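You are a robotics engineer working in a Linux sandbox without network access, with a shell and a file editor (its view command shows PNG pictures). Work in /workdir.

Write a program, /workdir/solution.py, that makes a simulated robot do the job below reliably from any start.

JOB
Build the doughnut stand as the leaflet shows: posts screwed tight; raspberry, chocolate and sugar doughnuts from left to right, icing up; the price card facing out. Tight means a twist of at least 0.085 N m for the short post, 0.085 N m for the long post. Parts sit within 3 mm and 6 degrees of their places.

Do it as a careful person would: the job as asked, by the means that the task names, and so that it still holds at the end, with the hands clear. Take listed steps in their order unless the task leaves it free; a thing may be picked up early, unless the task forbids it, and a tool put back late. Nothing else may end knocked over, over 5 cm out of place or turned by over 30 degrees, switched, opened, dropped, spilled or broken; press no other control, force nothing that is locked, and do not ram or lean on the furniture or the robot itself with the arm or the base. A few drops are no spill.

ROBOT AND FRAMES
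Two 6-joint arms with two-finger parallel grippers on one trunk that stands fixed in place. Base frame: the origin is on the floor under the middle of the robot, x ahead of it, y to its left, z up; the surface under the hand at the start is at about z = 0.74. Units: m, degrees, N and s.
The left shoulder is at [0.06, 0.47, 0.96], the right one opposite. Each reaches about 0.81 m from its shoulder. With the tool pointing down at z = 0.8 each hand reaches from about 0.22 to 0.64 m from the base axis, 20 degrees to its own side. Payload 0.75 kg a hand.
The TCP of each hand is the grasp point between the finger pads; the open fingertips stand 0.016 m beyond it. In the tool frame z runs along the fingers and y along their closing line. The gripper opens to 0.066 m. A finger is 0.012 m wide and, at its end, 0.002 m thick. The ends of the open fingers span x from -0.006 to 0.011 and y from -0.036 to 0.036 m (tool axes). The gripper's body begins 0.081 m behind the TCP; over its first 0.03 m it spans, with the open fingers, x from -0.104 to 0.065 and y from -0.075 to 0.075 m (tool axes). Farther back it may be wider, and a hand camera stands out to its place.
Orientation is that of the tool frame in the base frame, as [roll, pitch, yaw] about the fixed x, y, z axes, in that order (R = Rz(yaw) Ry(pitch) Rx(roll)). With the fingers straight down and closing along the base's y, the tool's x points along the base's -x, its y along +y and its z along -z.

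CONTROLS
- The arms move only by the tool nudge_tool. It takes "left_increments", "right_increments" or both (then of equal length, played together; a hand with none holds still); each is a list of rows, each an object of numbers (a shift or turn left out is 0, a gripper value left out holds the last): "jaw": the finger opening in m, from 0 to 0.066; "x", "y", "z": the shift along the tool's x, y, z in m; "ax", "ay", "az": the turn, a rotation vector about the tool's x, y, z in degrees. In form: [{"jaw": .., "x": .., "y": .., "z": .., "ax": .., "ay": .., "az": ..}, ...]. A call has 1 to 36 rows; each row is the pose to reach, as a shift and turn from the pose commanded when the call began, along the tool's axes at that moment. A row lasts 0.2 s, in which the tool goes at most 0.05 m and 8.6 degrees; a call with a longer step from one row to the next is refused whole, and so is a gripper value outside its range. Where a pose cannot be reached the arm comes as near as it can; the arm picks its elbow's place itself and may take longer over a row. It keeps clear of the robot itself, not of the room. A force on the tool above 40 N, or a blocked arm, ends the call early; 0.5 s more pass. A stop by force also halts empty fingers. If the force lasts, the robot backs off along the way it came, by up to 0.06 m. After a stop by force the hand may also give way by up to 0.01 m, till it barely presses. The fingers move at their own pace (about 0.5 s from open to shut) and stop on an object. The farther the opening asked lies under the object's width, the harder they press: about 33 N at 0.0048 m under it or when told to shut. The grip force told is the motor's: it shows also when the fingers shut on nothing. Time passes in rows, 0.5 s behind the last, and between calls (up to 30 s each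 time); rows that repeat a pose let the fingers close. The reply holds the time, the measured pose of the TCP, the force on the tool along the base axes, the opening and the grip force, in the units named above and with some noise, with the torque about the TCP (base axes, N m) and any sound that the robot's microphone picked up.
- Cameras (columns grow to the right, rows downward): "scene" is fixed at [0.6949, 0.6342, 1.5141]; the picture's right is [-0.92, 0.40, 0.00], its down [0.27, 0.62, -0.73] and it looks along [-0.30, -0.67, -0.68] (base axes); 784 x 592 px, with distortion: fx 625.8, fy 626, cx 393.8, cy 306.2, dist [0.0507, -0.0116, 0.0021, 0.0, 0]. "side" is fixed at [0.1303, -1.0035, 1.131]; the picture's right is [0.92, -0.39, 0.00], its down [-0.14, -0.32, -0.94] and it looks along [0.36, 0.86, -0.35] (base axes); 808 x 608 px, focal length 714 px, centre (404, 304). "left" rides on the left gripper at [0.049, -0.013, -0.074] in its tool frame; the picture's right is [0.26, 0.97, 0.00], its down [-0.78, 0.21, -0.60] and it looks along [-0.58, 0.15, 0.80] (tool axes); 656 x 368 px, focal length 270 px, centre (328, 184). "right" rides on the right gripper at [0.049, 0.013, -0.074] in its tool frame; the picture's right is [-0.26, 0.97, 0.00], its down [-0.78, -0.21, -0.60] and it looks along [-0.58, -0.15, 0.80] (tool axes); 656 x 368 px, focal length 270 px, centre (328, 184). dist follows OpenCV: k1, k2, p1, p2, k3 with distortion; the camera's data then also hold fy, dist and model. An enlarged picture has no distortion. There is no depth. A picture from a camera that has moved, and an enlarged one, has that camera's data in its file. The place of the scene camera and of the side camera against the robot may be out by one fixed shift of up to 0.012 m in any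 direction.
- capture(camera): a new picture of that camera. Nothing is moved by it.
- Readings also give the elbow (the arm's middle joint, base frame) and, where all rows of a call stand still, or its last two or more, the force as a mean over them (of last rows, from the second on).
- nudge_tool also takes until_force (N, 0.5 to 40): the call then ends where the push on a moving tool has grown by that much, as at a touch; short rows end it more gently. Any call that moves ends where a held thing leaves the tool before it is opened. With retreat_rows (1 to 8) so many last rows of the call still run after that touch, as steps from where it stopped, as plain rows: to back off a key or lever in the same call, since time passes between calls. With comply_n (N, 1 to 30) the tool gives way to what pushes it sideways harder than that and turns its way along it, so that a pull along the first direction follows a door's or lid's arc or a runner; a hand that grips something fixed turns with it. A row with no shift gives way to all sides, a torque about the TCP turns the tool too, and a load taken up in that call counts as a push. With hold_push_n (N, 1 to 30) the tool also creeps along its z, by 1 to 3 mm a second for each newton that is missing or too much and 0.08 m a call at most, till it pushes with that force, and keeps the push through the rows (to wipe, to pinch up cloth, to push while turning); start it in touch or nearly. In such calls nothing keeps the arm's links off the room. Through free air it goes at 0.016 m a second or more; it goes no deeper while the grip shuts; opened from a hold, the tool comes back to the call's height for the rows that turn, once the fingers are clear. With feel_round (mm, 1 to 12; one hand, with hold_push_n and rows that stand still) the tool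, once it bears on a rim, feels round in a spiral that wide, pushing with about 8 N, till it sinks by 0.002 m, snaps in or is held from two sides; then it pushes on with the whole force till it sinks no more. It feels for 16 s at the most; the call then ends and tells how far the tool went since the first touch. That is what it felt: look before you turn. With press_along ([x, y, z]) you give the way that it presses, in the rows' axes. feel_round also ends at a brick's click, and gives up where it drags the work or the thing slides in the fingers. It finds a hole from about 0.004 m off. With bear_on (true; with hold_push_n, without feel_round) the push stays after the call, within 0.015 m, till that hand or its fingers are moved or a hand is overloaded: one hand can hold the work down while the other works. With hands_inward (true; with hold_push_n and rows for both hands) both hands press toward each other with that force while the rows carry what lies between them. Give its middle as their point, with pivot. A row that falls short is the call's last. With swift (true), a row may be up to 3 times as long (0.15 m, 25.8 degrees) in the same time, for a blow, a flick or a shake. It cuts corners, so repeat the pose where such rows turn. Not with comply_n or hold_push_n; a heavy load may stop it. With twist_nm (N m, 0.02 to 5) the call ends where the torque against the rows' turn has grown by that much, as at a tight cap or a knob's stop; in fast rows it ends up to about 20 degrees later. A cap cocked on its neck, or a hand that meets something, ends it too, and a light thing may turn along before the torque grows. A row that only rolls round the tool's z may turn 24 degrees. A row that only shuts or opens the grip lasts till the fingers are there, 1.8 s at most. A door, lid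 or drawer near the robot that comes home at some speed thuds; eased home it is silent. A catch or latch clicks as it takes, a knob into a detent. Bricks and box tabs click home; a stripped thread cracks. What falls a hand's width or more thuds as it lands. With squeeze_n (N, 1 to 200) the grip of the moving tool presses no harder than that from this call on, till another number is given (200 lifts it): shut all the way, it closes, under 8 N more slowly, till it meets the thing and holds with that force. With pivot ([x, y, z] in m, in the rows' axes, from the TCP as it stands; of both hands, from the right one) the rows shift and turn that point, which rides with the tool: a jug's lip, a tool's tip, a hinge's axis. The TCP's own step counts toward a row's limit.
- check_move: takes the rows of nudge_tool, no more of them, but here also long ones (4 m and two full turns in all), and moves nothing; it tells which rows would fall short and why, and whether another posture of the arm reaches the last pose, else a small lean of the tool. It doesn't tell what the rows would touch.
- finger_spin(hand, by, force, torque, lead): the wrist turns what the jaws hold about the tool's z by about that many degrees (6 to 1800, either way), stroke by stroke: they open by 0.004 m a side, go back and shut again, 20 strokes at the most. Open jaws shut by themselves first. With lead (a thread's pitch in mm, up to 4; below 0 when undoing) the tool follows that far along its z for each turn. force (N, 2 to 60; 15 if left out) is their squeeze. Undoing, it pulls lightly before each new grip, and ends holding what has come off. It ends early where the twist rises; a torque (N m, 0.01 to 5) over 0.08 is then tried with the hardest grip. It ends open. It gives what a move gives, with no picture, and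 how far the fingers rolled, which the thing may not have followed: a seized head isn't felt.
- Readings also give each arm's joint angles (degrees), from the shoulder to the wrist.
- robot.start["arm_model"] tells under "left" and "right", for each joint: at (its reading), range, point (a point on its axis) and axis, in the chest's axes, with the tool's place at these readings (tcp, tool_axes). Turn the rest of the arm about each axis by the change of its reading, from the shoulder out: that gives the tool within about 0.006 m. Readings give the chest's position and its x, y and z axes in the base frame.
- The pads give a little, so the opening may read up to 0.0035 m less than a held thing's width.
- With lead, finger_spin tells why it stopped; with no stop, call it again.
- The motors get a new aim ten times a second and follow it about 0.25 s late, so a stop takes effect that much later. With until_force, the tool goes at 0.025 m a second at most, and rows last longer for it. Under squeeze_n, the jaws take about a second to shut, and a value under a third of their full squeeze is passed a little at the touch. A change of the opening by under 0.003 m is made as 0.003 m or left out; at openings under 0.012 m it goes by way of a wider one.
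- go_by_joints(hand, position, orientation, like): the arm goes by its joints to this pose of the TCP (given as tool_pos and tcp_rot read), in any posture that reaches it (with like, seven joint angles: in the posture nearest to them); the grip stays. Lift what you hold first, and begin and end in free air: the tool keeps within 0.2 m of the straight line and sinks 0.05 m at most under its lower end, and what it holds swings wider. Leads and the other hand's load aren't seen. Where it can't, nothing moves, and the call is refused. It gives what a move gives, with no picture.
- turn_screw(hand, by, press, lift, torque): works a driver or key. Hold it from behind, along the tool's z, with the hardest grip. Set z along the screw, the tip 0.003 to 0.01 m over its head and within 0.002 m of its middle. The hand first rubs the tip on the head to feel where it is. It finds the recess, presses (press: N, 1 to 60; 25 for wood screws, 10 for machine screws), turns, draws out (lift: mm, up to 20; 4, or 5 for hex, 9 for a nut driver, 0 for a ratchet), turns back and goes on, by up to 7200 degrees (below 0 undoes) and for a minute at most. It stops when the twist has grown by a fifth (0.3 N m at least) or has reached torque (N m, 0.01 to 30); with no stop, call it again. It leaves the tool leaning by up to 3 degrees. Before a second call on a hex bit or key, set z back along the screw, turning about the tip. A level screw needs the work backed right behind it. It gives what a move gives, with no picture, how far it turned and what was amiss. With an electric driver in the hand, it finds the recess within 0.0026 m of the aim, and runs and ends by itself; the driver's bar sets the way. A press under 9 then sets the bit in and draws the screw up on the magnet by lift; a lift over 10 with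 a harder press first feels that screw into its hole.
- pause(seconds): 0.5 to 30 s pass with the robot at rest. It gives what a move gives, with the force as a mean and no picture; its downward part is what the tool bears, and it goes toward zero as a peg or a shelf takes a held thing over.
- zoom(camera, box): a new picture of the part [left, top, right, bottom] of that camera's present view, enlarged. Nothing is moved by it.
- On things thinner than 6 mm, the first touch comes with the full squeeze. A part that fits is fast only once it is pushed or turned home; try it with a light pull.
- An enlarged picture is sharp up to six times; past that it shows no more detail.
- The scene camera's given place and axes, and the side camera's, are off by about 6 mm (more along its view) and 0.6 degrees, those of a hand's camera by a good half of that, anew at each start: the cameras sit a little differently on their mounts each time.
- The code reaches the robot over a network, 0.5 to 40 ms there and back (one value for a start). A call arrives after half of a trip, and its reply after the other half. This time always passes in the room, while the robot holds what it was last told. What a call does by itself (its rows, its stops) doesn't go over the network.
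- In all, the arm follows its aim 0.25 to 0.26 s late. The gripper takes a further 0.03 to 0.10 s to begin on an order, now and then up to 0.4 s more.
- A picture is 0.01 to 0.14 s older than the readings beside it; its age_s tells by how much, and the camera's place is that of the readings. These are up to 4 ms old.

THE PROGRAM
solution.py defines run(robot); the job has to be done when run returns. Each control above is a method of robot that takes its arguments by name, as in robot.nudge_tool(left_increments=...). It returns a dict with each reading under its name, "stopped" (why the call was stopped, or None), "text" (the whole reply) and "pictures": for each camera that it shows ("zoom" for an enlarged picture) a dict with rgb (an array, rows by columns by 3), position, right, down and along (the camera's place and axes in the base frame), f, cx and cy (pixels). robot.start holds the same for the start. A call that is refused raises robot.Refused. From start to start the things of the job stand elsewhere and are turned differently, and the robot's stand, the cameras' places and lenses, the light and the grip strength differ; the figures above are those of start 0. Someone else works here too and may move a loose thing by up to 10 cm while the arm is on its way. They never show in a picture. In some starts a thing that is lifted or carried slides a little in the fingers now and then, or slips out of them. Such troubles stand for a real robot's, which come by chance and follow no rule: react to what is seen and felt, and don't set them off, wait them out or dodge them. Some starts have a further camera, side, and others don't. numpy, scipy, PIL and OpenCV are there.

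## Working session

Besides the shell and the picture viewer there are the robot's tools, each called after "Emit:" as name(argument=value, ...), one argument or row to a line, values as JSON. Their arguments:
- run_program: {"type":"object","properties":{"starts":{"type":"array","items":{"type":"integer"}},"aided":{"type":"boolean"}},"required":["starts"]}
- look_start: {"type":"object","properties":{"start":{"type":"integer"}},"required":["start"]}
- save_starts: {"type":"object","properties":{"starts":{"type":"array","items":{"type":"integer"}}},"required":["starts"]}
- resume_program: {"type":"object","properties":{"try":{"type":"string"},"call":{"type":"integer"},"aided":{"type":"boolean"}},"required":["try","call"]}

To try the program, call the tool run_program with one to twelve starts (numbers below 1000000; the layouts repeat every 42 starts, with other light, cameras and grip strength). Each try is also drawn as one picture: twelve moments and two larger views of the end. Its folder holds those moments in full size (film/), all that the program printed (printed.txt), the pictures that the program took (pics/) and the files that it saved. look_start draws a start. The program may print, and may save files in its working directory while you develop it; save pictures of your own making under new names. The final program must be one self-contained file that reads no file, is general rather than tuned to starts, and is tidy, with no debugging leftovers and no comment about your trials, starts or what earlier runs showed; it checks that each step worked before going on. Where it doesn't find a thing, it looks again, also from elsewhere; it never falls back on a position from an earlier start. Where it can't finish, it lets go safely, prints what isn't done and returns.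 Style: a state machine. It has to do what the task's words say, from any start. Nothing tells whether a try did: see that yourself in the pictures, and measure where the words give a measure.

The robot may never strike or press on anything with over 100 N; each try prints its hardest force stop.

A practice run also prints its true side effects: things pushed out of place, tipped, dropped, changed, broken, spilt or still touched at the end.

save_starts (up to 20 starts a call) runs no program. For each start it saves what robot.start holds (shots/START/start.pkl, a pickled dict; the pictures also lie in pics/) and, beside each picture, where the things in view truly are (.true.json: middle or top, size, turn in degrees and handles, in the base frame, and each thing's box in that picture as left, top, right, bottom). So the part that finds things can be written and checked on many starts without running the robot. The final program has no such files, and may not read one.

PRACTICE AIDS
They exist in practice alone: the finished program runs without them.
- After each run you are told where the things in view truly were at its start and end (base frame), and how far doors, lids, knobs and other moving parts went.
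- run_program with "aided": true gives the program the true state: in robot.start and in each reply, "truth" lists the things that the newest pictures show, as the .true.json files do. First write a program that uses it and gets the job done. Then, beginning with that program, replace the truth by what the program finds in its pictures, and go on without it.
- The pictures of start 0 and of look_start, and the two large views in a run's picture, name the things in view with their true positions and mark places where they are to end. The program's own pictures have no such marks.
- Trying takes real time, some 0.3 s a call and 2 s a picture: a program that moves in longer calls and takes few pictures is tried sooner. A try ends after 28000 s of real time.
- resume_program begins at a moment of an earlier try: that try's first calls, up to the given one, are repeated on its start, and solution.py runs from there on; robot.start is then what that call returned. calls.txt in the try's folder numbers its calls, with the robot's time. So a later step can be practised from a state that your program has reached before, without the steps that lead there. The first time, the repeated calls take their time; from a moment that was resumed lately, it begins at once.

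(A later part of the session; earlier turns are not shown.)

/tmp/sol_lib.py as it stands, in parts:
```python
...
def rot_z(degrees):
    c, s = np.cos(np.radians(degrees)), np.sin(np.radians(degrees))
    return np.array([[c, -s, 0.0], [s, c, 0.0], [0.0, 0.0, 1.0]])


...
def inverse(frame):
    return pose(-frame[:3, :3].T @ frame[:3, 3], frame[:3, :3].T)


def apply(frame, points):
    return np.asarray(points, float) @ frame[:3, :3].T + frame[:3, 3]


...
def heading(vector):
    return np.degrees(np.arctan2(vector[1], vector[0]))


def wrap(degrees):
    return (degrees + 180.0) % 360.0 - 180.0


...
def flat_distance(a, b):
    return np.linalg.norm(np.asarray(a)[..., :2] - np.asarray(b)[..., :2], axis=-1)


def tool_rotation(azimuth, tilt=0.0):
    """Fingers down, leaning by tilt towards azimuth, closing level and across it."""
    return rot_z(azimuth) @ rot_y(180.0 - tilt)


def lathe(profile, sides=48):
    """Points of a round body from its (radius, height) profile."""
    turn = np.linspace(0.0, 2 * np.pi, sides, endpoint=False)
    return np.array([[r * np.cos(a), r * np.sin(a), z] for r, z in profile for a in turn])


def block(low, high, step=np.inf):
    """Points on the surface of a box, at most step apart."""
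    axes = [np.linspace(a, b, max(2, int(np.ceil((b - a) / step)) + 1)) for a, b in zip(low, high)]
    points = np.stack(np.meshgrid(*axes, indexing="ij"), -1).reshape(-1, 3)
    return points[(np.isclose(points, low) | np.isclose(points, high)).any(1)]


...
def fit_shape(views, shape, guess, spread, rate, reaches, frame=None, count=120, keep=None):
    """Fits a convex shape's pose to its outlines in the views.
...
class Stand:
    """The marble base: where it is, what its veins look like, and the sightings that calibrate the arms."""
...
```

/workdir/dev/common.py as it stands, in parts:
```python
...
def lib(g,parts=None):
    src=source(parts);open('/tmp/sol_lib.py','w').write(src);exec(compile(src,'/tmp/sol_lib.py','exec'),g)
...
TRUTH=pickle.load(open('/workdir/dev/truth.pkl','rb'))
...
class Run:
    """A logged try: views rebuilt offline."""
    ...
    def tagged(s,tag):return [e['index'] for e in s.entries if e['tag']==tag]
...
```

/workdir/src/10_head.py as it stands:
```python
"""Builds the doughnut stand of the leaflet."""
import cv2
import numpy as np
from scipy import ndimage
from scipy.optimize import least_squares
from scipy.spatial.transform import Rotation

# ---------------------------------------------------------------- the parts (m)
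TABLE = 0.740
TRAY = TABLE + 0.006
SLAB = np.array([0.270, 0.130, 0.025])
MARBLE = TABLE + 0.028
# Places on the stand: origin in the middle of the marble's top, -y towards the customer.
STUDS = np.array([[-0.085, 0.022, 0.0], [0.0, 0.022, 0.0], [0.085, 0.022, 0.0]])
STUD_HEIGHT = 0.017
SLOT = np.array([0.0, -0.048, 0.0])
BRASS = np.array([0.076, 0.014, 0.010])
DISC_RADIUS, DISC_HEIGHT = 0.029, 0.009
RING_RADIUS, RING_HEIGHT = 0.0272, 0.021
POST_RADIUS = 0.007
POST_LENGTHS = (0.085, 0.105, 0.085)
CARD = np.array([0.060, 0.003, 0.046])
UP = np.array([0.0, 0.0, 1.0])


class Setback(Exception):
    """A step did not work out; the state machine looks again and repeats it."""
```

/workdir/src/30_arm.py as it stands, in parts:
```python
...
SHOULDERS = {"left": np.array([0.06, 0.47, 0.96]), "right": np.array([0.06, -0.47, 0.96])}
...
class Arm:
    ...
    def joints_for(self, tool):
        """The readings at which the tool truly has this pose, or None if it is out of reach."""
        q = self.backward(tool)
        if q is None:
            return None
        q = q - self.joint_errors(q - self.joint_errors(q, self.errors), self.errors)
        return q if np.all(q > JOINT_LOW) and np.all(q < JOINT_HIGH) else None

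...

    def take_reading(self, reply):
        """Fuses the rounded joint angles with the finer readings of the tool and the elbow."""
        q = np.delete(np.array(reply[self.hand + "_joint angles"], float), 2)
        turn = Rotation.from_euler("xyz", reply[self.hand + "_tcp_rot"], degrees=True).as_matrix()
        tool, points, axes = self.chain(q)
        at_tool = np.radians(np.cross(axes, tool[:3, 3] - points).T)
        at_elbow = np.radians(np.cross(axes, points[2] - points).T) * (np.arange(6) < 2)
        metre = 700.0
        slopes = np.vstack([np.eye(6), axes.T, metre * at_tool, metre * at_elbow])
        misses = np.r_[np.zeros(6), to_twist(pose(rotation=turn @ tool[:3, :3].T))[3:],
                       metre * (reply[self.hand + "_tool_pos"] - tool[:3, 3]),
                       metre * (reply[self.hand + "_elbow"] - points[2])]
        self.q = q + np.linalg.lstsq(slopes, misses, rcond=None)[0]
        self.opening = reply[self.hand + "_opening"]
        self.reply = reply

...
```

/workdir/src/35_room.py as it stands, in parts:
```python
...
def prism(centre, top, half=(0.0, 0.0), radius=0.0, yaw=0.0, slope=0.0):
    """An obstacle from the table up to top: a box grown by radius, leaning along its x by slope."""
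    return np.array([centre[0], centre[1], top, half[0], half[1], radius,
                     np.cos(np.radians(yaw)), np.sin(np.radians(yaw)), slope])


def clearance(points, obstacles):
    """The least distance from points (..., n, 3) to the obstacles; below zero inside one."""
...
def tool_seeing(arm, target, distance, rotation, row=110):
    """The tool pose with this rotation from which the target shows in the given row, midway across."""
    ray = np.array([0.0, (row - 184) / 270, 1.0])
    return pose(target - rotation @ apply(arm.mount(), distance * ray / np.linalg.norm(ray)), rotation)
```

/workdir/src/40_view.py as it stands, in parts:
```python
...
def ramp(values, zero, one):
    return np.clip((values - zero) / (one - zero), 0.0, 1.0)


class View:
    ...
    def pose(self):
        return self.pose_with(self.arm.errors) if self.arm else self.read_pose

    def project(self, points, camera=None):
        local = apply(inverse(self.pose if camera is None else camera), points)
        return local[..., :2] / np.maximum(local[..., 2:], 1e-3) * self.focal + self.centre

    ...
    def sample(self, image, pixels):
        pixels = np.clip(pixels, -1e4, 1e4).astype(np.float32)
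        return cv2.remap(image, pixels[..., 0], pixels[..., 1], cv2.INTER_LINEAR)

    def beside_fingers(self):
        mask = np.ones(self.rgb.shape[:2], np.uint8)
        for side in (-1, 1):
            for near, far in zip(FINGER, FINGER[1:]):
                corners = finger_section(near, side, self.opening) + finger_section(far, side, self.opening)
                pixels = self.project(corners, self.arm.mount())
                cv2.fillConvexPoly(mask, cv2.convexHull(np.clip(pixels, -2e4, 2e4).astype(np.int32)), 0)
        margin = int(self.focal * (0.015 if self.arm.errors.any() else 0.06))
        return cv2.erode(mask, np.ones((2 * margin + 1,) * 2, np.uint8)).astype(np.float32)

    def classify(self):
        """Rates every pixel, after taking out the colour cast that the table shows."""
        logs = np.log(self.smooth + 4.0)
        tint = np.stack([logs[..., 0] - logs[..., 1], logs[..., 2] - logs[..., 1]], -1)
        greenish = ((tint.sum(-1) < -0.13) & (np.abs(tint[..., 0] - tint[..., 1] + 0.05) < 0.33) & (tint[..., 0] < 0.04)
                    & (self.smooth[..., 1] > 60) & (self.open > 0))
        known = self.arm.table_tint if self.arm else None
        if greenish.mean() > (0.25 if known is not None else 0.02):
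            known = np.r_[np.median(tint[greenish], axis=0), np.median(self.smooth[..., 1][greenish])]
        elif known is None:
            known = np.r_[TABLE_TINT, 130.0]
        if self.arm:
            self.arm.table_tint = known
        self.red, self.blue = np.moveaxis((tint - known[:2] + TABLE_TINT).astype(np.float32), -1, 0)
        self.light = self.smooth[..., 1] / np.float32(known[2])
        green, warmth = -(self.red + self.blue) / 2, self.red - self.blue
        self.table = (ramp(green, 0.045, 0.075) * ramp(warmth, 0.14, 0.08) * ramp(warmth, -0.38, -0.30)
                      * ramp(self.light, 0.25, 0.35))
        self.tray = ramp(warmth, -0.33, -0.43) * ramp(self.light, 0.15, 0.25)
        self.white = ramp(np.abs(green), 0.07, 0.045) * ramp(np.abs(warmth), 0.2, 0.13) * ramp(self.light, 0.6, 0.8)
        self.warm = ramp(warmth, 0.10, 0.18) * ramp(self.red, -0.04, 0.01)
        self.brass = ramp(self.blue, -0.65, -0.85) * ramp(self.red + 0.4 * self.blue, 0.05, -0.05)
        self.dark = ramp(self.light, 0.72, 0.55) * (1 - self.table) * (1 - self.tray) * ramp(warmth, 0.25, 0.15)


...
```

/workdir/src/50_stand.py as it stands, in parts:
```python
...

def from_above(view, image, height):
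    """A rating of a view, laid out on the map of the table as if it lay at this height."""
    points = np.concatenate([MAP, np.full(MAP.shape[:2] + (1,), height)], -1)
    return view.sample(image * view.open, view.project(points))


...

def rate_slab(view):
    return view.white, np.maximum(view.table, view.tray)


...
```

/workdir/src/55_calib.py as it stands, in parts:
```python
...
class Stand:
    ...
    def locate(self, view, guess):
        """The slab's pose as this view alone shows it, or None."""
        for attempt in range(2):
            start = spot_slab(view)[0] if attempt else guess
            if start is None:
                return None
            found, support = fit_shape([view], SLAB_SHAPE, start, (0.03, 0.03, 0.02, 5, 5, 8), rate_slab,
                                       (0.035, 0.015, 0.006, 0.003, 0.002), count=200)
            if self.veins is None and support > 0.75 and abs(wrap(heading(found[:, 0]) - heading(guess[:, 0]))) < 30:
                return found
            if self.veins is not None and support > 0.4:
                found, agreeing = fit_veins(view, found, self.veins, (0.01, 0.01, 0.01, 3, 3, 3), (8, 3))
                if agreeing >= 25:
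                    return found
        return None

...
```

View /workdir/out/a.png

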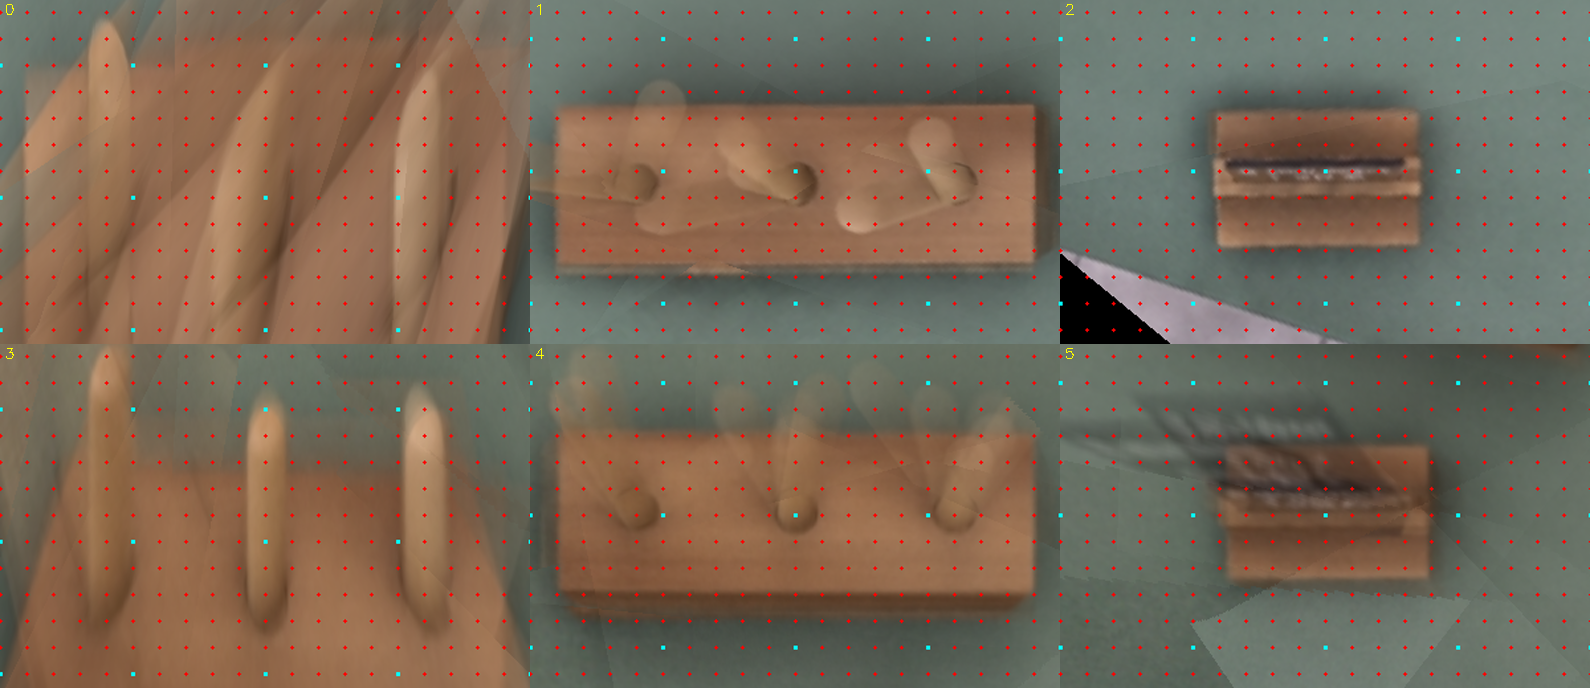

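```bash
cd /workdir; python3 - <<'E'
s=open('src/10_head.py').read()
s=s.replace("BRASS = np.array([0.076, 0.014, 0.010])","BRASS = np.array([0.074, 0.012, 0.011])\nSLOT_FLOOR = 0.005")
s=s.replace("RING_RADIUS, RING_HEIGHT = 0.0272, 0.021","RING_RADIUS, RING_HEIGHT = 0.029, 0.021")
s=s.replace("POST_LENGTHS = (0.085, 0.105, 0.085)\n",'''POST_LENGTHS = {"short post": 0.085, "long post": 0.105}
''')
s=s.replace("UP = np","""RACK, RACK_HOLES, RACK_FLOOR = np.array([0.180, 0.060, 0.030]), (-0.06, 0.0, 0.06), 0.008
HOLDER, HOLDER_FLOOR = np.array([0.076, 0.052, 0.012]), 0.012
LEAFLET, LEAFLET_LEAN = np.array([0.43, 0.30]), 0.25
# What goes on each stud, from left to right as the customer sees it.
POSTS = ("short post", "long post", "short post")
FLAVOURS, RING_COUNTS = ("raspberry", "chocolate", "sugar"), (3, 4, 3)
UP = np""")
open('src/10_head.py','w').write(s)
s=open('src/50_stand.py').read()
a=s.index("def from_above");b=s.index("def rate_slab")
s=s[:a]+s[b:]
s=s.replace('''def rate_slab(view):
    return view.white, np.maximum(view.table, view.tray)''','''def rate_slab(view):
    return view.white, view.ground''')
open('src/50_stand.py','w').write(s)
s=open('src/55_calib.py').read()
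s=s.replace("spot_slab(view)[0] if attempt","spot_slab(Atlas([view]))[0] if attempt")
open('src/55_calib.py','w').write(s)
s=open('src/40_view.py').read()
s=s.replace('''        self.white = ramp''','''        self.ground = np.maximum(self.table, self.tray)
        self.white = ramp''')
s=s.replace("(1 - self.table) * (1 - self.tray) * ramp(warmth, 0.25, 0.15)","(1 - self.ground) * ramp(warmth, 0.25, 0.15)\n        self.crimson = ramp(self.red, 0.5, 0.8) * ramp(self.blue, -0.15, 0.0) * ramp(self.red + np.log(self.light + 0.01), -0.4, -0.1)")
open('src/40_view.py','w').write(s)
E
cat > src/45_atlas.py <<'E'
# ---------------------------------------------------------------- the table seen from above
CELL = 0.004
MAP_X, MAP_Y = np.arange(0.12, 0.96, CELL), np.arange(-0.80, 0.80, CELL)
MAP = np.stack(np.meshgrid(MAP_X, MAP_Y, indexing="ij"), -1)


class Atlas:
    """Views laid over one another on a map of the table."""

    def __init__(self, views):
        self.views, self.layouts = views, {}

    def layout(self, height):
        """For each view the pixels of the map's cells at this height, and how well it sees them."""
        if height not in self.layouts:
            points = np.concatenate([MAP, np.full(MAP.shape[:2] + (1,), height)], -1)
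            self.layouts[height] = [view.sight_of(points) for view in self.views]
        return self.layouts[height]

    def coverage(self, height):
        return sum(weight for _, weight in self.layout(height))

    def layer(self, rating, height):
        """The mean of one of the views' ratings, for things at this height."""
        total = sum(view.sample(getattr(view, rating), pixels) * weight
                    for view, (pixels, weight) in zip(self.views, self.layout(height)))
        return total / (self.coverage(height) + 1e-3)

    def rating_at(self, rating, points):
        sights = [view.sight_of(np.reshape(points, (1, -1, 3))) for view in self.views]
        total = sum(np.sum(view.sample(getattr(view, rating), pixels) * weight)
                    for view, (pixels, weight) in zip(self.views, sights))
        return total / (sum(weight.sum() for _, weight in sights) + 1e-3)


def kernel_grid(half):
    axis = np.arange(-round(half / CELL), round(half / CELL) + 1) * CELL
    return np.stack(np.meshgrid(axis, axis, indexing="ij"), -1)


def box_kernel(size, yaw, half=0.17, offset=(0.0, 0.0)):
    local = kernel_grid(half) @ rot_z(yaw)[:2, :2] - offset
    return np.all(np.abs(local) <= np.asarray(size)[:2] / 2, axis=-1).astype(np.float32)


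def border_kernel(size, yaw, half=0.17):
    return box_kernel(size[:2] + 0.05, yaw, half) - box_kernel(size[:2] + 0.016, yaw, half)


def ring_kernel(inner, outer):
    radius = np.linalg.norm(kernel_grid(outer + CELL), axis=-1)
    return (ramp(radius, inner - CELL / 2, inner + CELL / 2) * ramp(radius, outer + CELL / 2, outer - CELL / 2)).astype(np.float32)


def correlate(layer, kernel):
    return cv2.filter2D(layer.astype(np.float32), -1, kernel / kernel.sum(), borderType=cv2.BORDER_CONSTANT)


def peak_of(score):
    index = np.unravel_index(score.argmax(), score.shape)
    return MAP[index], score[index]


def at_place(layer, places):
    cells = np.rint((np.asarray(places)[..., :2] - MAP[0, 0]) / CELL).astype(int)
    return layer[np.clip(cells[..., 0], 0, len(MAP_X) - 1), np.clip(cells[..., 1], 0, len(MAP_Y) - 1)]


def spot_slab(atlas):
    """Rough pose of the white slab with its brass slot, and a score of the match."""
    white = np.maximum(atlas.layer("white", MARBLE), atlas.layer("brass", MARBLE))
    ground, brass = atlas.layer("ground", MARBLE), atlas.layer("brass", MARBLE + BRASS[2])
    best = (None, 0.0)
    for yaw in range(0, 180, 5):
        shape = (correlate(white - 2 * ground, box_kernel(SLAB, yaw))
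                 + 0.5 * correlate(ground - white, border_kernel(SLAB, yaw)))
        for turn in (yaw, yaw - 180):
            slot = correlate(brass, box_kernel(BRASS[:2] + 0.016, turn, 0.09, SLOT[:2]))
            place, score = peak_of(shape * ramp(slot, 0.02, 0.15) + 0.3 * slot)
            if score > best[1]:
                best = (pose(np.r_[place, MARBLE], rot_z(turn)), score)
    return best


def spot_block(atlas, size, inside, allowed):
    """Pose on the table of a block of this size whose top has the given rating, and a score of the match."""
    ground, best = atlas.layer("ground", TABLE + size[2]), (None, 0.0)
    for yaw in range(-180, 0, 4):
        half = size[0] / 2 + 0.04
        score = correlate(inside, box_kernel(size, yaw, half)) * correlate(ground, border_kernel(size, yaw, half))
        place, score = peak_of(score * allowed)
        if score > best[1]:
            best = (pose(np.r_[place, TABLE], rot_z(yaw)), score)
    return best


def spot_leaflet(atlas):
    """The middle of the leaflet's foot, with x pointing behind it."""
    paper, table = 1 - atlas.layer("ground", TABLE), atlas.layer("table", TABLE)
    size, best = np.array([0.09, LEAFLET[0] - 0.01]), (None, -1.0)
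    for yaw in range(-21, 22, 3):
        behind = correlate(paper, box_kernel(size, yaw, 0.26, (size[0] / 2, 0.0)))
        ahead = correlate(table, box_kernel((0.016, size[1]), yaw, 0.26, (-0.008, 0.0)))
        beside = sum(correlate(table, box_kernel((0.02, 0.02), yaw, 0.26, (0.01, side * (size[1] / 2 + 0.012))))
                     for side in (-1, 1))
        place, score = peak_of(behind ** 2 * (ahead + 0.2 * beside) * (np.abs(MAP[..., 1]) < 0.4) * (MAP[..., 0] < 0.84))
        if score > best[1]:
            best = (pose(np.r_[place, TABLE], rot_z(yaw)), score)
    return best[0]


def spot_round_things(atlas, allowed):
    """Discs and doughnuts, as (kind, place, score)."""
    height = TRAY + 0.013
    ground, tray = atlas.layer("ground", height), atlas.layer("tray", height)
    solid = (1 - ground) * (atlas.coverage(height) > 0.5)
    body, beside = ring_kernel(0.013, 0.025), ring_kernel(0.033, 0.041)
    level, crimson, warm = (correlate(atlas.layer(rating, height + 0.004), body) for rating in ("light", "crimson", "warm"))
    rings = correlate(solid, body) ** 2 * (0.3 + 0.7 * correlate(ground, beside)) * ramp(warm + crimson, 0.3, 0.5)
    low = TABLE + DISC_HEIGHT
    discs = correlate(atlas.layer("dark", low), ring_kernel(0.005, 0.025)) * (0.3 + 0.7 * correlate(atlas.layer("ground", low), beside))
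    score, found = np.maximum(rings, discs) * allowed, []
    while score.max() > 0.55:
        place, peak = peak_of(score)
        if at_place(discs, place) > at_place(rings, place):
            kind = "disc"
        elif at_place(level, place) < 0.68:
            kind = "chocolate"
        else:
            kind = "raspberry" if at_place(crimson, place) > 0.08 else "sugar"
        on_tray = at_place(correlate(tray, beside), place) > 0.6 * at_place(correlate(ground, beside), place)
        found.append((kind, np.r_[place, TRAY if on_tray else TABLE], (peak,at_place(level, place),at_place(crimson, place),at_place(warm, place))))
        score[flat_distance(MAP, place) < 0.045] = 0.0
    return found


E
python3 - <<'E'
s=open('/workdir/src/40_view.py').read()
s=s.replace('''    def beside_fingers''','''    def sight_of(self, points):
        """The pixels of a grid of points, and a weight for each: near, steep and unhidden counts most."""
        camera = self.pose
        pixels, rays = self.project(points, camera), points - camera[:3, 3]
        distance = np.linalg.norm(rays, axis=-1)
        weight = self.sample(self.open, pixels) * ramp(-rays[..., 2] / distance, 0.35, 0.9) / (distance + 0.1) ** 2
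        return pixels.astype(np.float32), weight.astype(np.float32)

    def beside_fingers''')
open('/workdir/src/40_view.py','w').write(s)
E
cd dev; cat > t12.py <<'E'
from common import *
import time
lib(globals())
def get(n,name):return [t for t in TRUTH[n] if name in t['name']]
F={}
for n in (18,23,1,13,2,12,19,28):
    r=Run(f'/workdir/runs/020_start{n}',globals());t0=time.time()
    b=get(n,'base')[0];raw=[r.view(i,then=True) for i in r.tagged('survey')[:9]]
    B,s=spot_slab(Atlas(raw));o=f"{n} slab {np.round((B[:2,3]-b['centre'][:2])*1e3)} {wrap(heading(B[:3,0])-b['yaw']):.0f} {s:.2f}"
    r=Run(f'/workdir/runs/020_start{n}',globals());vs=[r.view(i) for i in r.tagged('survey')+r.tagged('cal')];A=Atlas(vs)
    ok=np.ones(MAP.shape[:2])
    R,s=spot_block(A,RACK,A.layer('warm',TABLE+RACK[2]),ok);p=get(n,'post')[0];o+=f" rack {np.round((R[:2,3]-p['centre'][:2])*1e3)} {wrap(heading(R[:3,0])-p['yaw']):.0f} {s:.2f}"
    o+=' '+str(np.array([[A.rating_at('ground',apply(R,(x,0,z))) for x in RACK_HOLES] for z in (.08,.104)]).round(2).tolist())
    H,s=spot_block(A,HOLDER,1-A.layer('ground',TABLE+HOLDER[2]),flat_distance(MAP,R[:3,3])>0.09);p=get(n,'card')[0];o+=f" holder {np.round((H[:2,3]-p['centre'][:2])*1e3)} {wrap(heading(H[:3,0])-p['yaw']):.0f} {s:.2f}"
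    Lf=spot_leaflet(A);o+=f" leaf {Lf[:2,3]} {heading(Lf[:3,0]):.0f}"
    found=spot_round_things(A,ok);errs=[]
    for k,p,f in found:
        t=min(TRUTH[n],key=lambda t:flat_distance(t['centre'],p));d=flat_distance(t['centre'],p)
        if k in t['name'] and d<0.012:errs.append(d);F.setdefault(k,[]).append(f+(p[2]+(.0045 if k=='disc' else .0105)-t['centre'][2],))
        else:o+=f"\n   BAD {k} {p} {t['name']} {d:.3f} {np.array(f)}"
    print(o,len(errs),round(max(errs)*1e3),'t',round(time.time()-t0))
for k,f in F.items():f=np.array(f)*[1,1,1,1,1e3];print(k,f.min(0),f.max(0))
E
python3 t12.py
```

```text
18 slab [ 8. -8.] 2 1.46 rack [-5.  2.] 3 0.85 [[0.0, 0.0, 0.0], [0.0, 0.17000000178813934, 0.12999999523162842]] holder [-3.  1.] -5 0.91 leaf [0.7 0.1] -3
   BAD sugar [0.28 0.33 0.74] price card 0.015 [0.76 0.68 0.   0.96]
   BAD sugar [0.58 0.4  0.74] short post 0.070 [0.59 0.86 0.   0.99]
   BAD sugar [0.49 0.3  0.74] short post 0.070 [0.57 0.87 0.   0.97] 13 6 t 5
23 slab [-17. -22.] 3 1.33 rack [-11.  -1.] 2 0.82 [[0.009999999776482582, 0.0, 0.0], [0.23999999463558197, 0.5400000214576721, 0.6299999952316284]] holder [-5.  3.] 4 0.94 leaf [ 0.74 -0.02] 0
   BAD sugar [0.36 0.24 0.74] price card 0.016 [0.73 0.73 0.   0.76]
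   BAD sugar [0.62 0.33 0.74] short post 0.072 [0.59 0.81 0.   0.98]
   BAD sugar [0.56 0.2  0.74] short post 0.074 [0.57 0.79 0.   0.97] 13 10 t 5
1 slab [-7.  5.] 2 1.22 rack [ 0. -3.] -1 0.81 [[0.0, 0.0, 0.0], [0.0, 0.23000000417232513, 0.28999999165534973]] holder [ 421. -680.] 40 0.79 leaf [0.72 0.17] -3
   BAD sugar [0.33 0.3  0.74] price card 0.012 [ 0.65  0.78 -0.    0.75]
   BAD sugar [0.64 0.4  0.74] short post 0.065 [ 0.61  0.78 -0.    0.99]
   BAD sugar [0.64 0.27 0.74] short post 0.071 [0.57 0.83 0.   0.95] 13 6 t 5
13 slab [ 8. 12.] 0 1.27 rack [-7. -5.] -1 0.79 [[0.0, 0.0, 0.0], [0.0, 0.029999999329447746, 0.05000000074505806]] holder [ 3. -6.] -2 0.84 leaf [0.72 0.15] -3
   BAD sugar [0.29 0.39 0.74] price card 0.011 [ 0.69  0.7  -0.    0.81]
   BAD sugar [0.64 0.31 0.74] short post 0.070 [ 0.59  0.78 -0.    0.96] 13 9 t 5
2 slab [ 5. 16.] 3 1.47 rack [-9.  3.] 1 0.82 [[0.009999999776482582, 0.0, 0.0], [0.009999999776482582, 0.5600000023841858, 0.5799999833106995]] holder [-1.  2.] 3 0.90 leaf [ 0.72 -0.07] 0
   BAD sugar [0.29 0.25 0.74] price card 0.014 [0.73 0.69 0.   0.87]
   BAD sugar [0.62 0.32 0.74] short post 0.075 [0.6  0.72 0.   0.96]
   BAD sugar [0.62 0.18 0.74] short post 0.065 [0.58 0.84 0.   0.97] 13 8 t 5
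12 slab [2. 2.] -3 1.24 rack [-5. -1.] 3 0.85 [[0.0, 0.0, 0.0], [0.0, 0.2199999988079071, 0.46000000834465027]] holder [-1.  0.] -1 0.95 leaf [0.74 0.01] 3
   BAD sugar [0.36 0.24 0.74] price card 0.012 [0.74 0.69 0.   0.82]
   BAD sugar [0.58 0.34 0.74] short post 0.070 [0.6  0.83 0.   0.99]
   BAD sugar [0.52 0.22 0.74] short post 0.071 [0.56 0.85 0.   0.95] 13 5 t 5
19 slab [-3. 12.] 0 1.42 rack [-6.  0.] 2 0.78 [[0.30000001192092896, 0.10000000149011612, 0.0], [0.2800000011920929, 0.550000011920929, 0.6800000071525574]] holder [ 3. -6.] 8 0.93 leaf [ 0.7  -0.09] -3
   BAD sugar [0.31 0.24 0.74] price card 0.010 [0.72 0.73 0.   0.85]
   BAD sugar [0.62 0.29 0.74] short post 0.068 [0.59 0.77 0.   0.97]
   BAD sugar [0.6  0.15 0.74] short post 0.071 [0.56 0.88 0.   0.97] 13 7 t 5
28 slab [ 0. 11.] 2 1.30 rack [-3. -1.] 0 0.83 [[0.0, 0.0, 0.0], [0.0, 0.25999999046325684, 0.33000001311302185]] holder [ 0. -1.] -1 0.93 leaf [ 0.74 -0.06] 0
   BAD chocolate [0.48 0.3  0.74] price card 0.012 [0.69 0.68 0.   0.74]
   BAD sugar [0.58 0.38 0.74] short post 0.072 [0.6  0.77 0.   0.97]
   BAD sugar [0.61 0.24 0.74] short post 0.071 [0.59 0.86 0.   0.95] 13 6 t 5
raspberry [ 0.84  1.01  0.18  0.83 -5.5 ] [0.98 1.16 0.35 0.97 0.5 ]
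disc [ 0.73  0.33 -0.   -0.    0.5 ] [0.98 0.51 0.   0.02 0.5 ]
chocolate [ 0.9   0.53 -0.    0.96  0.5 ] [0.97 0.65 0.   1.   0.5 ]
sugar [ 0.83  1.44 -0.    0.58 -5.5 ] [0.97 1.75 0.   0.98 0.5 ]
```

```bash
cd /workdir
python3 - <<'E'
s=open('/workdir/src/45_atlas.py').read()
a=s.index("    def rating_at");b=s.index("def kernel_grid")
s=s[:a]+'''    def nearest(self, place, count):
        """The views that see this place best."""
        weights = [view.sight_of(np.reshape(place, (1, 1, 3)))[1].sum() for view in self.views]
        return [self.views[k] for k in np.argsort(weights)[::-1][:count]]

    def seen_through(self, point):
        """How many views show the bare table or tray behind this point."""
        return sum(view.sample(view.ground * view.open, view.project(point[None])[None])[0, 0] for view in self.views)


'''+s[b:]
a=s.index("def spot_round_things")
s=s[:a]+'''def largest_patch(layer):
    """The places of the largest connected part of a layer."""
    labels, count = ndimage.label(layer > 0.5)
    return MAP[labels == 1 + np.argmax(np.bincount(labels.ravel())[1:])] if count else MAP[:0, 0]


def spot_tray(atlas):
    places = largest_patch(atlas.layer("tray", TRAY))
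    if len(places) < 200:
        raise Setback("the tray is not in sight")
    centre, size, yaw = cv2.minAreaRect(places.astype(np.float32))
    return prism(centre, TRAY, np.array(size) / 2 + CELL / 2, yaw=yaw)


def table_margins(atlas):
    """For each cell of the map, how far it lies inside the table's edges."""
    places = largest_patch(ndimage.grey_closing(atlas.layer("ground", TABLE), 3))
    cells = np.rint((places - MAP[0, 0]) / CELL).astype(np.int32)[:, ::-1]
    top = cv2.fillConvexPoly(np.zeros(MAP.shape[:2], np.uint8), cv2.convexHull(cells), 1)
    return CELL * (ndimage.distance_transform_edt(top) - ndimage.distance_transform_edt(1 - top))


def spot_round_things(atlas, allowed, floor=TRAY - 0.002, backdrop="ground"):
    """Discs and doughnuts on a floor of the given rating, as (kind, place, score)."""
    middle, low = floor + 0.015, floor + 0.006
    body, beside = ring_kernel(0.013, 0.025), ring_kernel(0.033, 0.041)
    bare = atlas.layer(backdrop, middle)
    light, crimson, warm = (correlate(atlas.layer(rating, middle + 0.004), body)
                            for rating in ("light", "crimson", "warm"))
    rings = correlate(1 - bare, body) ** 2 * (0.3 + 0.7 * correlate(bare, beside)) * ramp(warm + crimson, 0.3, 0.5)
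    discs = (correlate(atlas.layer("dark", low), ring_kernel(0.005, 0.025))
             * (0.3 + 0.7 * correlate(atlas.layer(backdrop, low), beside)))
    score, found = np.maximum(rings, discs) * allowed * (atlas.coverage(middle) > 0.5), []
    while score.max() > 0.5:
        place, peak = peak_of(score)
        kind = "disc" if at_place(discs - rings, place) > 0 else flavour_of(at_place(light, place), at_place(crimson, place))
        found.append((kind, place, peak))
        score[flat_distance(MAP, place) < 0.045] = 0.0
    return found


def flavour_of(light, crimson):
    return "raspberry" if crimson > 0.08 else "sugar" if light > 0.95 else "chocolate"


'''
open('/workdir/src/45_atlas.py','w').write(s)
s=open('/workdir/src/35_room.py').read()
s=s.rstrip()+'''


def viewpoint(arm, target, distance, turn=0.0):
    """Joints from which the hand's camera looks at the target as steeply as the arm's reach allows."""
    for tilt in (-10, 0, 10, 20, 30, 40, 50):
        q = arm.joints_for(tool_seeing(arm, target, distance, tool_rotation(arm.bearing(target), tilt) @ rot_z(turn)))
        if q is not None:
            return q
    raise Setback(f"the {arm.hand} arm cannot look there")


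'''
open('/workdir/src/35_room.py','w').write(s)
s=open('/workdir/src/30_arm.py').read()
s=s.replace('''    def take_reading''','''    def bearing(self, place):
        return heading(np.asarray(place)[:2] - self.shoulder[:2])

    def take_reading''')
open('/workdir/src/30_arm.py','w').write(s)
E
cat > src/58_things.py <<'E'
# ---------------------------------------------------------------- the loose parts
def post_shape(length):
    """The wooden part of a post, above its brass ferrule."""
    dome = [(POST_RADIUS * np.cos(a), length + POST_RADIUS * (np.sin(a) - 1)) for a in np.radians([0, 20, 40, 60, 80])]
    return lathe([(POST_RADIUS, FERRULE)] + dome, 32)


def rate_disc(view):
    return 1 - np.maximum(view.ground, ramp(view.light, 0.8, 1.1)), 1 - view.dark


def rate_ring(view):
    backdrop = np.maximum(view.ground, view.white)
    return 1 - view.ground, np.maximum(backdrop, view.dark)


def rate_post(view):
    return view.warm * (1 - view.brass) * ramp(view.light, 0.25, 0.4), np.ones_like(view.warm)


def rate_card(view):
    body = ramp(view.light, 0.95, 0.75) * (1 - view.ground) * ramp(view.red - view.blue, 0.25, 0.15)
    width = int(view.focal / 40) | 1
    return cv2.morphologyEx(body, cv2.MORPH_CLOSE, np.ones((width, width), np.uint8)), 1 - body


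def rate_rack(view):
    return view.warm, view.ground


# A disc's wall mirrors the ground, so that only its top face has an outline to go by.
DISC_SHAPE = lathe([(DISC_RADIUS, DISC_HEIGHT - 0.0008), (DISC_RADIUS - 0.0008, DISC_HEIGHT)])
RING_SHAPE = lathe([(RING_RADIUS + 0.0095 * (np.cos(a) - 1), RING_HEIGHT / 2 * (1 + np.sin(a)))
                    for a in np.radians(np.arange(-90, 91, 15))])
CARD_SHAPE = block(np.r_[-CARD[:2] / 2, 0.0], np.r_[CARD[:2] / 2, CARD[2]])
RACK_SHAPE = block(np.r_[-RACK[:2] / 2, 0.002], np.r_[RACK[:2] / 2, RACK[2]])
# For each kind of part: its shape, its rating, its radius and height, its width in the grip, the squeeze it takes.
KINDS = {"disc": (DISC_SHAPE, rate_disc, DISC_RADIUS, DISC_HEIGHT, (0.053, 0.061), 200),
         "card": (CARD_SHAPE, rate_card, CARD[1] / 2, CARD[2], (0.001, 0.005), 200)}
KINDS.update({name: (RING_SHAPE, rate_ring, RING_RADIUS, RING_HEIGHT, (0.044, 0.060), 3.5) for name in FLAVOURS})
KINDS.update({name: (post_shape(length), rate_post, POST_RADIUS, length, (0.011, 0.016), 200)
              for name, length in POST_LENGTHS.items()})


class Thing:
    """A part, with its origin in the middle of its foot."""

    def __init__(self, kind, frame):
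        self.kind, self.pose = kind, frame
        self.shape, self.rate, self.radius, self.height, self.grip_range, self.squeeze = KINDS[kind]

    @property
    def place(self):
        return self.pose[:3, 3]

    @property
    def is_round(self):
        return self.kind == "disc" or self.kind in FLAVOURS

    def obstacle(self):
        half = (CARD[0] / 2 if self.kind == "card" else 0.0, 0.0)
        return prism(self.place, self.place[2] + self.height, half, self.radius, heading(self.pose[:3, 0]))

    def hull_points(self):
        """A few points all over the part, in its own frame."""
        if self.kind == "card":
            return block(CARD_SHAPE.min(0), CARD_SHAPE.max(0), 0.02)
        return lathe([(self.radius, z) for z in np.linspace(0, self.height, int(self.height / 0.02) + 2)], 10)

    def fit(self, views, guess, spread, reaches, **options):
        return fit_shape(views, self.shape, guess, spread, self.rate, reaches, **options)


E
cat > src/60_bench.py <<'E'
# ---------------------------------------------------------------- what is known of the table
SURVEY_SPOTS = ((0.33, 0.55), (0.50, 0.58), (0.66, 0.52), (0.68, 0.28), (0.50, 0.32), (0.33, 0.28),
                (0.33, 0.02), (0.50, 0.04), (0.66, 0.02))
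BLANKET = prism((0.5, 0.0), 0.875, (2.0, 2.0))              # covers all that stands on the table, but the leaflet
FAR_SIDE = prism((1.11, 0.0), 1.05, (0.5, 1.0), slope=0.3)  # covers the leaflet, wherever it stands


def box_on_table(frame, size):
    return prism(frame[:3, 3], TABLE + size[2], size[:2] / 2, yaw=heading(frame[:3, 0]))


def footprint_gap(places, obstacle):
    """The level distance from places to an obstacle's foot."""
    points = np.concatenate([places[..., :2], np.full(places.shape[:-1] + (1,), TABLE - 1.0)], -1)
    return clearance(points[..., None, :], [np.r_[obstacle[:8], 0.0]])


class Bench:
    """The table with all that is on it, and how far the stand is built."""

    def __init__(self, arms):
        self.stand, self.things = Stand(arms), []
        self.rack = self.holder = self.leaflet = self.tray = self.margins = None
        self.racked = None                          # the kind of post in each of the rack's holes
        self.card_in_holder = True
        self.built = [[], [], []]                   # the kinds of the parts on each stud, from the bottom up
        self.tight = [False, False, False]
        self.card_in_slot = False

    def stack_top(self, stud):
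        """The height at which the next doughnut comes to lie on this stud."""
        return MARBLE + DISC_HEIGHT + RING_HEIGHT * sum(kind in FLAVOURS for kind in self.built[stud])

    def fixtures(self):
        behind = apply(self.leaflet, (0.1, 0.0, 0.0))
        leaflet = prism(behind, TABLE + LEAFLET[1], (0.1, LEAFLET[0] / 2), yaw=heading(self.leaflet[:3, 0]),
                        slope=LEAFLET_LEAN)
        return [leaflet, box_on_table(self.rack, RACK), box_on_table(self.holder, HOLDER + 0.008 * UP), self.tray]

    def stand_obstacles(self, but_stud=None):
        yaw = heading(self.stand.pose[:3, 0])
        parts = [prism(self.stand.pose[:3, 3], MARBLE, SLAB[:2] / 2, yaw=yaw),
                 prism(self.stand.place(SLOT), MARBLE + (SLOT_FLOOR + CARD[2] if self.card_in_slot else BRASS[2]),
                       BRASS[:2] / 2, yaw=yaw)]
        for stud, kinds in enumerate(self.built):
            place = self.stand.place(STUDS[stud])
            if stud != but_stud:
                height = DISC_HEIGHT + POST_LENGTHS[POSTS[stud]] + 0.002 if len(kinds) > 1 else STUD_HEIGHT
                parts.append(prism(place, MARBLE + height, radius=POST_RADIUS if len(kinds) > 1 else 0.003))
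            if kinds:
                parts.append(prism(place, self.stack_top(stud), radius=RING_RADIUS))
        return parts

    def obstacles(self, but=None, but_stud=None):
        return (self.fixtures() + self.stand_obstacles(but_stud)
                + [thing.obstacle() for thing in self.things if thing is not but])

    def floor_at(self, place):
        """The height of what a round part rests on here; half way at the tray's edge."""
        if footprint_gap(np.asarray(place), self.stand_obstacles()[0]) < 0:
            return MARBLE
        return TABLE + (TRAY - TABLE) * ramp(footprint_gap(np.asarray(place), self.tray), 0.024, -0.004)

    def loose(self, kind):
        return [thing for thing in self.things if thing.kind == kind]

    def read(self, atlas):
        """Finds the fixtures and the loose parts anew."""
        if self.tray is None:
            self.leaflet, self.margins, self.tray = spot_leaflet(atlas), table_margins(atlas), spot_tray(atlas)
        self.tray = spot_tray(atlas)
        slab = self.stand_obstacles()[0]
        allowed = (self.margins > 0) & (footprint_gap(MAP, slab) > 0.01) & (apply(inverse(self.leaflet), np.dstack(
            [MAP, np.zeros(MAP.shape[:2])]))[..., 0] < 0.2)
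        self.read_rack(atlas, allowed)
        allowed &= footprint_gap(MAP, box_on_table(self.rack, RACK)) > 0.012
        sightings = spot_round_things(atlas, allowed)
        self.read_holder(atlas, allowed, [place for _, place, score in sightings if score > 0.8])
        holder = box_on_table(self.holder, HOLDER)
        self.things = [Thing(kind, pose(np.r_[place, self.floor_at(place)])) for kind, place, _ in sightings
                       if footprint_gap(place, holder) > 0.012]
        self.things += [Thing(kind, self.rack @ pose((x, 0.0, RACK_FLOOR)))
                        for kind, x in zip(self.racked, RACK_HOLES) if kind]
        if self.card_in_holder:
            self.things.append(Thing("card", self.holder @ pose((0.0, 0.0, HOLDER_FLOOR))))

    def read_rack(self, atlas, allowed):
        guess, score = spot_block(atlas, RACK, atlas.layer("warm", TABLE + RACK[2]), allowed)
        if score < 0.55:
            raise Setback("the rack of posts is not in sight")
        if self.rack is not None and guess[:3, 0] @ self.rack[:3, 0] < 0:
            guess = guess @ pose(rotation=rot_z(180))
        self.rack = fit_shape(atlas.nearest(guess[:3, 3], 6), RACK_SHAPE, guess, (0.01, 0.01, 0.0002, 0.01, 0.01, 4),
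                              rate_rack, (0.012, 0.005, 0.003))[0]
        if self.racked is None:
            above = RACK_FLOOR + np.mean(list(POST_LENGTHS.values()))
            tallest = np.argmin([atlas.seen_through(apply(self.rack, (x, 0.0, above))) for x in RACK_HOLES])
            self.racked = ["long post" if hole == tallest else "short post" for hole in range(3)]

    def read_holder(self, atlas, allowed, taken):
        for place in taken:
            allowed = allowed & (flat_distance(MAP, place) > 0.045)
        height = TABLE + HOLDER[2]
        wood = np.maximum(atlas.layer("warm", height), 0.8 * (1 - atlas.layer("ground", height)))
        self.holder, score = spot_block(atlas, HOLDER, wood, allowed)
        if score < 0.55:
            raise Setback("the card's holder is not in sight")


E
sed -i 's/^POST_RADIUS = 0.007/POST_RADIUS, FERRULE = 0.007, 0.007/' src/10_head.py
cd dev; cat > t13.py <<'E'
from common import *
import time
lib(globals())
def get(n,name):return [t for t in TRUTH[n] if name in t['name']]
def bench_of(n):
    r=Run(f'/workdir/runs/020_start{n}',globals());vs=[r.view(i) for i in r.tagged('survey')+r.tagged('cal')];A=Atlas(vs)
    b=Bench(r.arms);st=r.notes[-1];b.stand.pose=st['pose'];b.stand.veins=st['veins'];b.read(A);return r,A,b
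if __name__=='__main__':
  out={}
  for n in (18,23,1,13,2,12,19,28):
    t0=time.time();r,A,b=bench_of(n);p=get(n,'post')[0];c=get(n,'card')[0]
    o=f"{n} rack {np.round((b.rack[:2,3]-p['centre'][:2])*1e3)} {wrap(heading(b.rack[:3,0])-p['yaw']):.0f} {np.array([A.seen_through(apply(b.rack,(x,0,.103))) for x in RACK_HOLES]).round(1)} holder {np.round((b.holder[:2,3]-c['centre'][:2])*1e3)} {wrap(heading(b.holder[:3,0])-c['yaw']):.0f}"
    dz=[]
    for t in b.things:
        if t.is_round:
            u=min(TRUTH[n],key=lambda u:flat_distance(u['centre'],t.place));dz.append(t.place[2]+t.height/2-u['centre'][2])
            if t.kind not in u['name'] or flat_distance(u['centre'],t.place)>0.012:o+=f' BAD {t.kind} {t.place}'
    g=np.stack(np.meshgrid(np.arange(-.18,.18,.002),np.arange(.02,.2,.002)),-1);sc=[]
    for sl in np.arange(0.1,0.6,0.05):
        P=apply(b.leaflet,np.dstack([g[...,1]*sl,g[...,0],g[...,1]]));L=[(v.sample(v.light,v.project(P)),v.sample(v.open,v.project(P))) for v in A.views]
        m=sum(a*w for a,w in L)/(sum(w for a,w in L)+1e-6);sc.append(np.abs(cv2.Laplacian(cv2.GaussianBlur(m,(0,0),1.5),cv2.CV_32F)).mean())
    print(o,len(b.things),'dz',np.round([min(dz)*1e3,max(dz)*1e3]),'tray',b.tray[3:5]*2e3,'lean %.2f'%(0.1+0.05*np.argmax(sc)),'t',round(time.time()-t0))
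    out[n]=dict(pose=b.stand.pose,rack=b.rack,holder=b.holder,leaflet=b.leaflet,tray=b.tray,margins=b.margins,racked=b.racked,things=[(t.kind,t.pose) for t in b.things])
  pickle.dump(out,open('benches.pkl','wb'))
  S=[SHOULDERS[h] for h in SHOULDERS]
  print('far',sorted([(round(float(min(flat_distance(t['centre'],s) for s in S)),3),t['name'][-8:],n) for n in TRUTH for t in TRUTH[n] if 'base' not in t['name']])[-8:])
E
python3 t13.py
```

```text
18 rack [-5.  3.] 1 [0. 3. 2.] holder [-3.  1.] -5 17 dz [0. 1.] tray [338.98 257.5 ] lean 0.55 t 5
23 rack [-3.  3.] -0 [0.  5.5 5.1] holder [-1.  3.] 4 17 dz [0. 1.] tray [259.41 340.71] lean 0.55 t 5
1 rack [ 6. -3.] -1 [0.  4.4 5.3] holder [ 5. -4.] -4 17 dz [-1.  1.] tray [256.19 340.94] lean 0.55 t 4
13 rack [ 1. -5.] -1 [0.  0.1 2. ] holder [ 3. -6.] -2 17 dz [-1.  1.] tray [252. 336.] lean 0.55 t 4
2 rack [-3.  3.] 0 [ 0.  10.  13.7] holder [-1. -2.] 7 17 dz [-2.  1.] tray [258.39 339.57] lean 0.55 t 4
12 rack [-1.  0.] 0 [0.  6.5 5.7] holder [-1.  0.] -1 17 dz [0. 1.] tray [340.97 257.81] lean 0.55 t 4
19 rack [ 3. -3.] -0 [ 0.  12.9 14.1] holder [ 3. -6.] 8 17 dz [-1.  1.] tray [340.15 255.12] lean 0.55 t 4
28 rack [ 2. -0.] -0 [ 0.  11.3 11.5] holder [ 0. -1.] -1 17 dz [-1.  1.] tray [340.72 254.75] lean 0.55 t 4
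far [(0.698, 'ate disc', 13), (0.703, 'doughnut', 23), (0.707, 'doughnut', 11), (0.71, 'ate disc', 20), (0.714, 'ate disc', 25), (0.715, 'ate disc', 12), (0.715, 'ate disc', 27), (0.723, 'doughnut', 13)]
```

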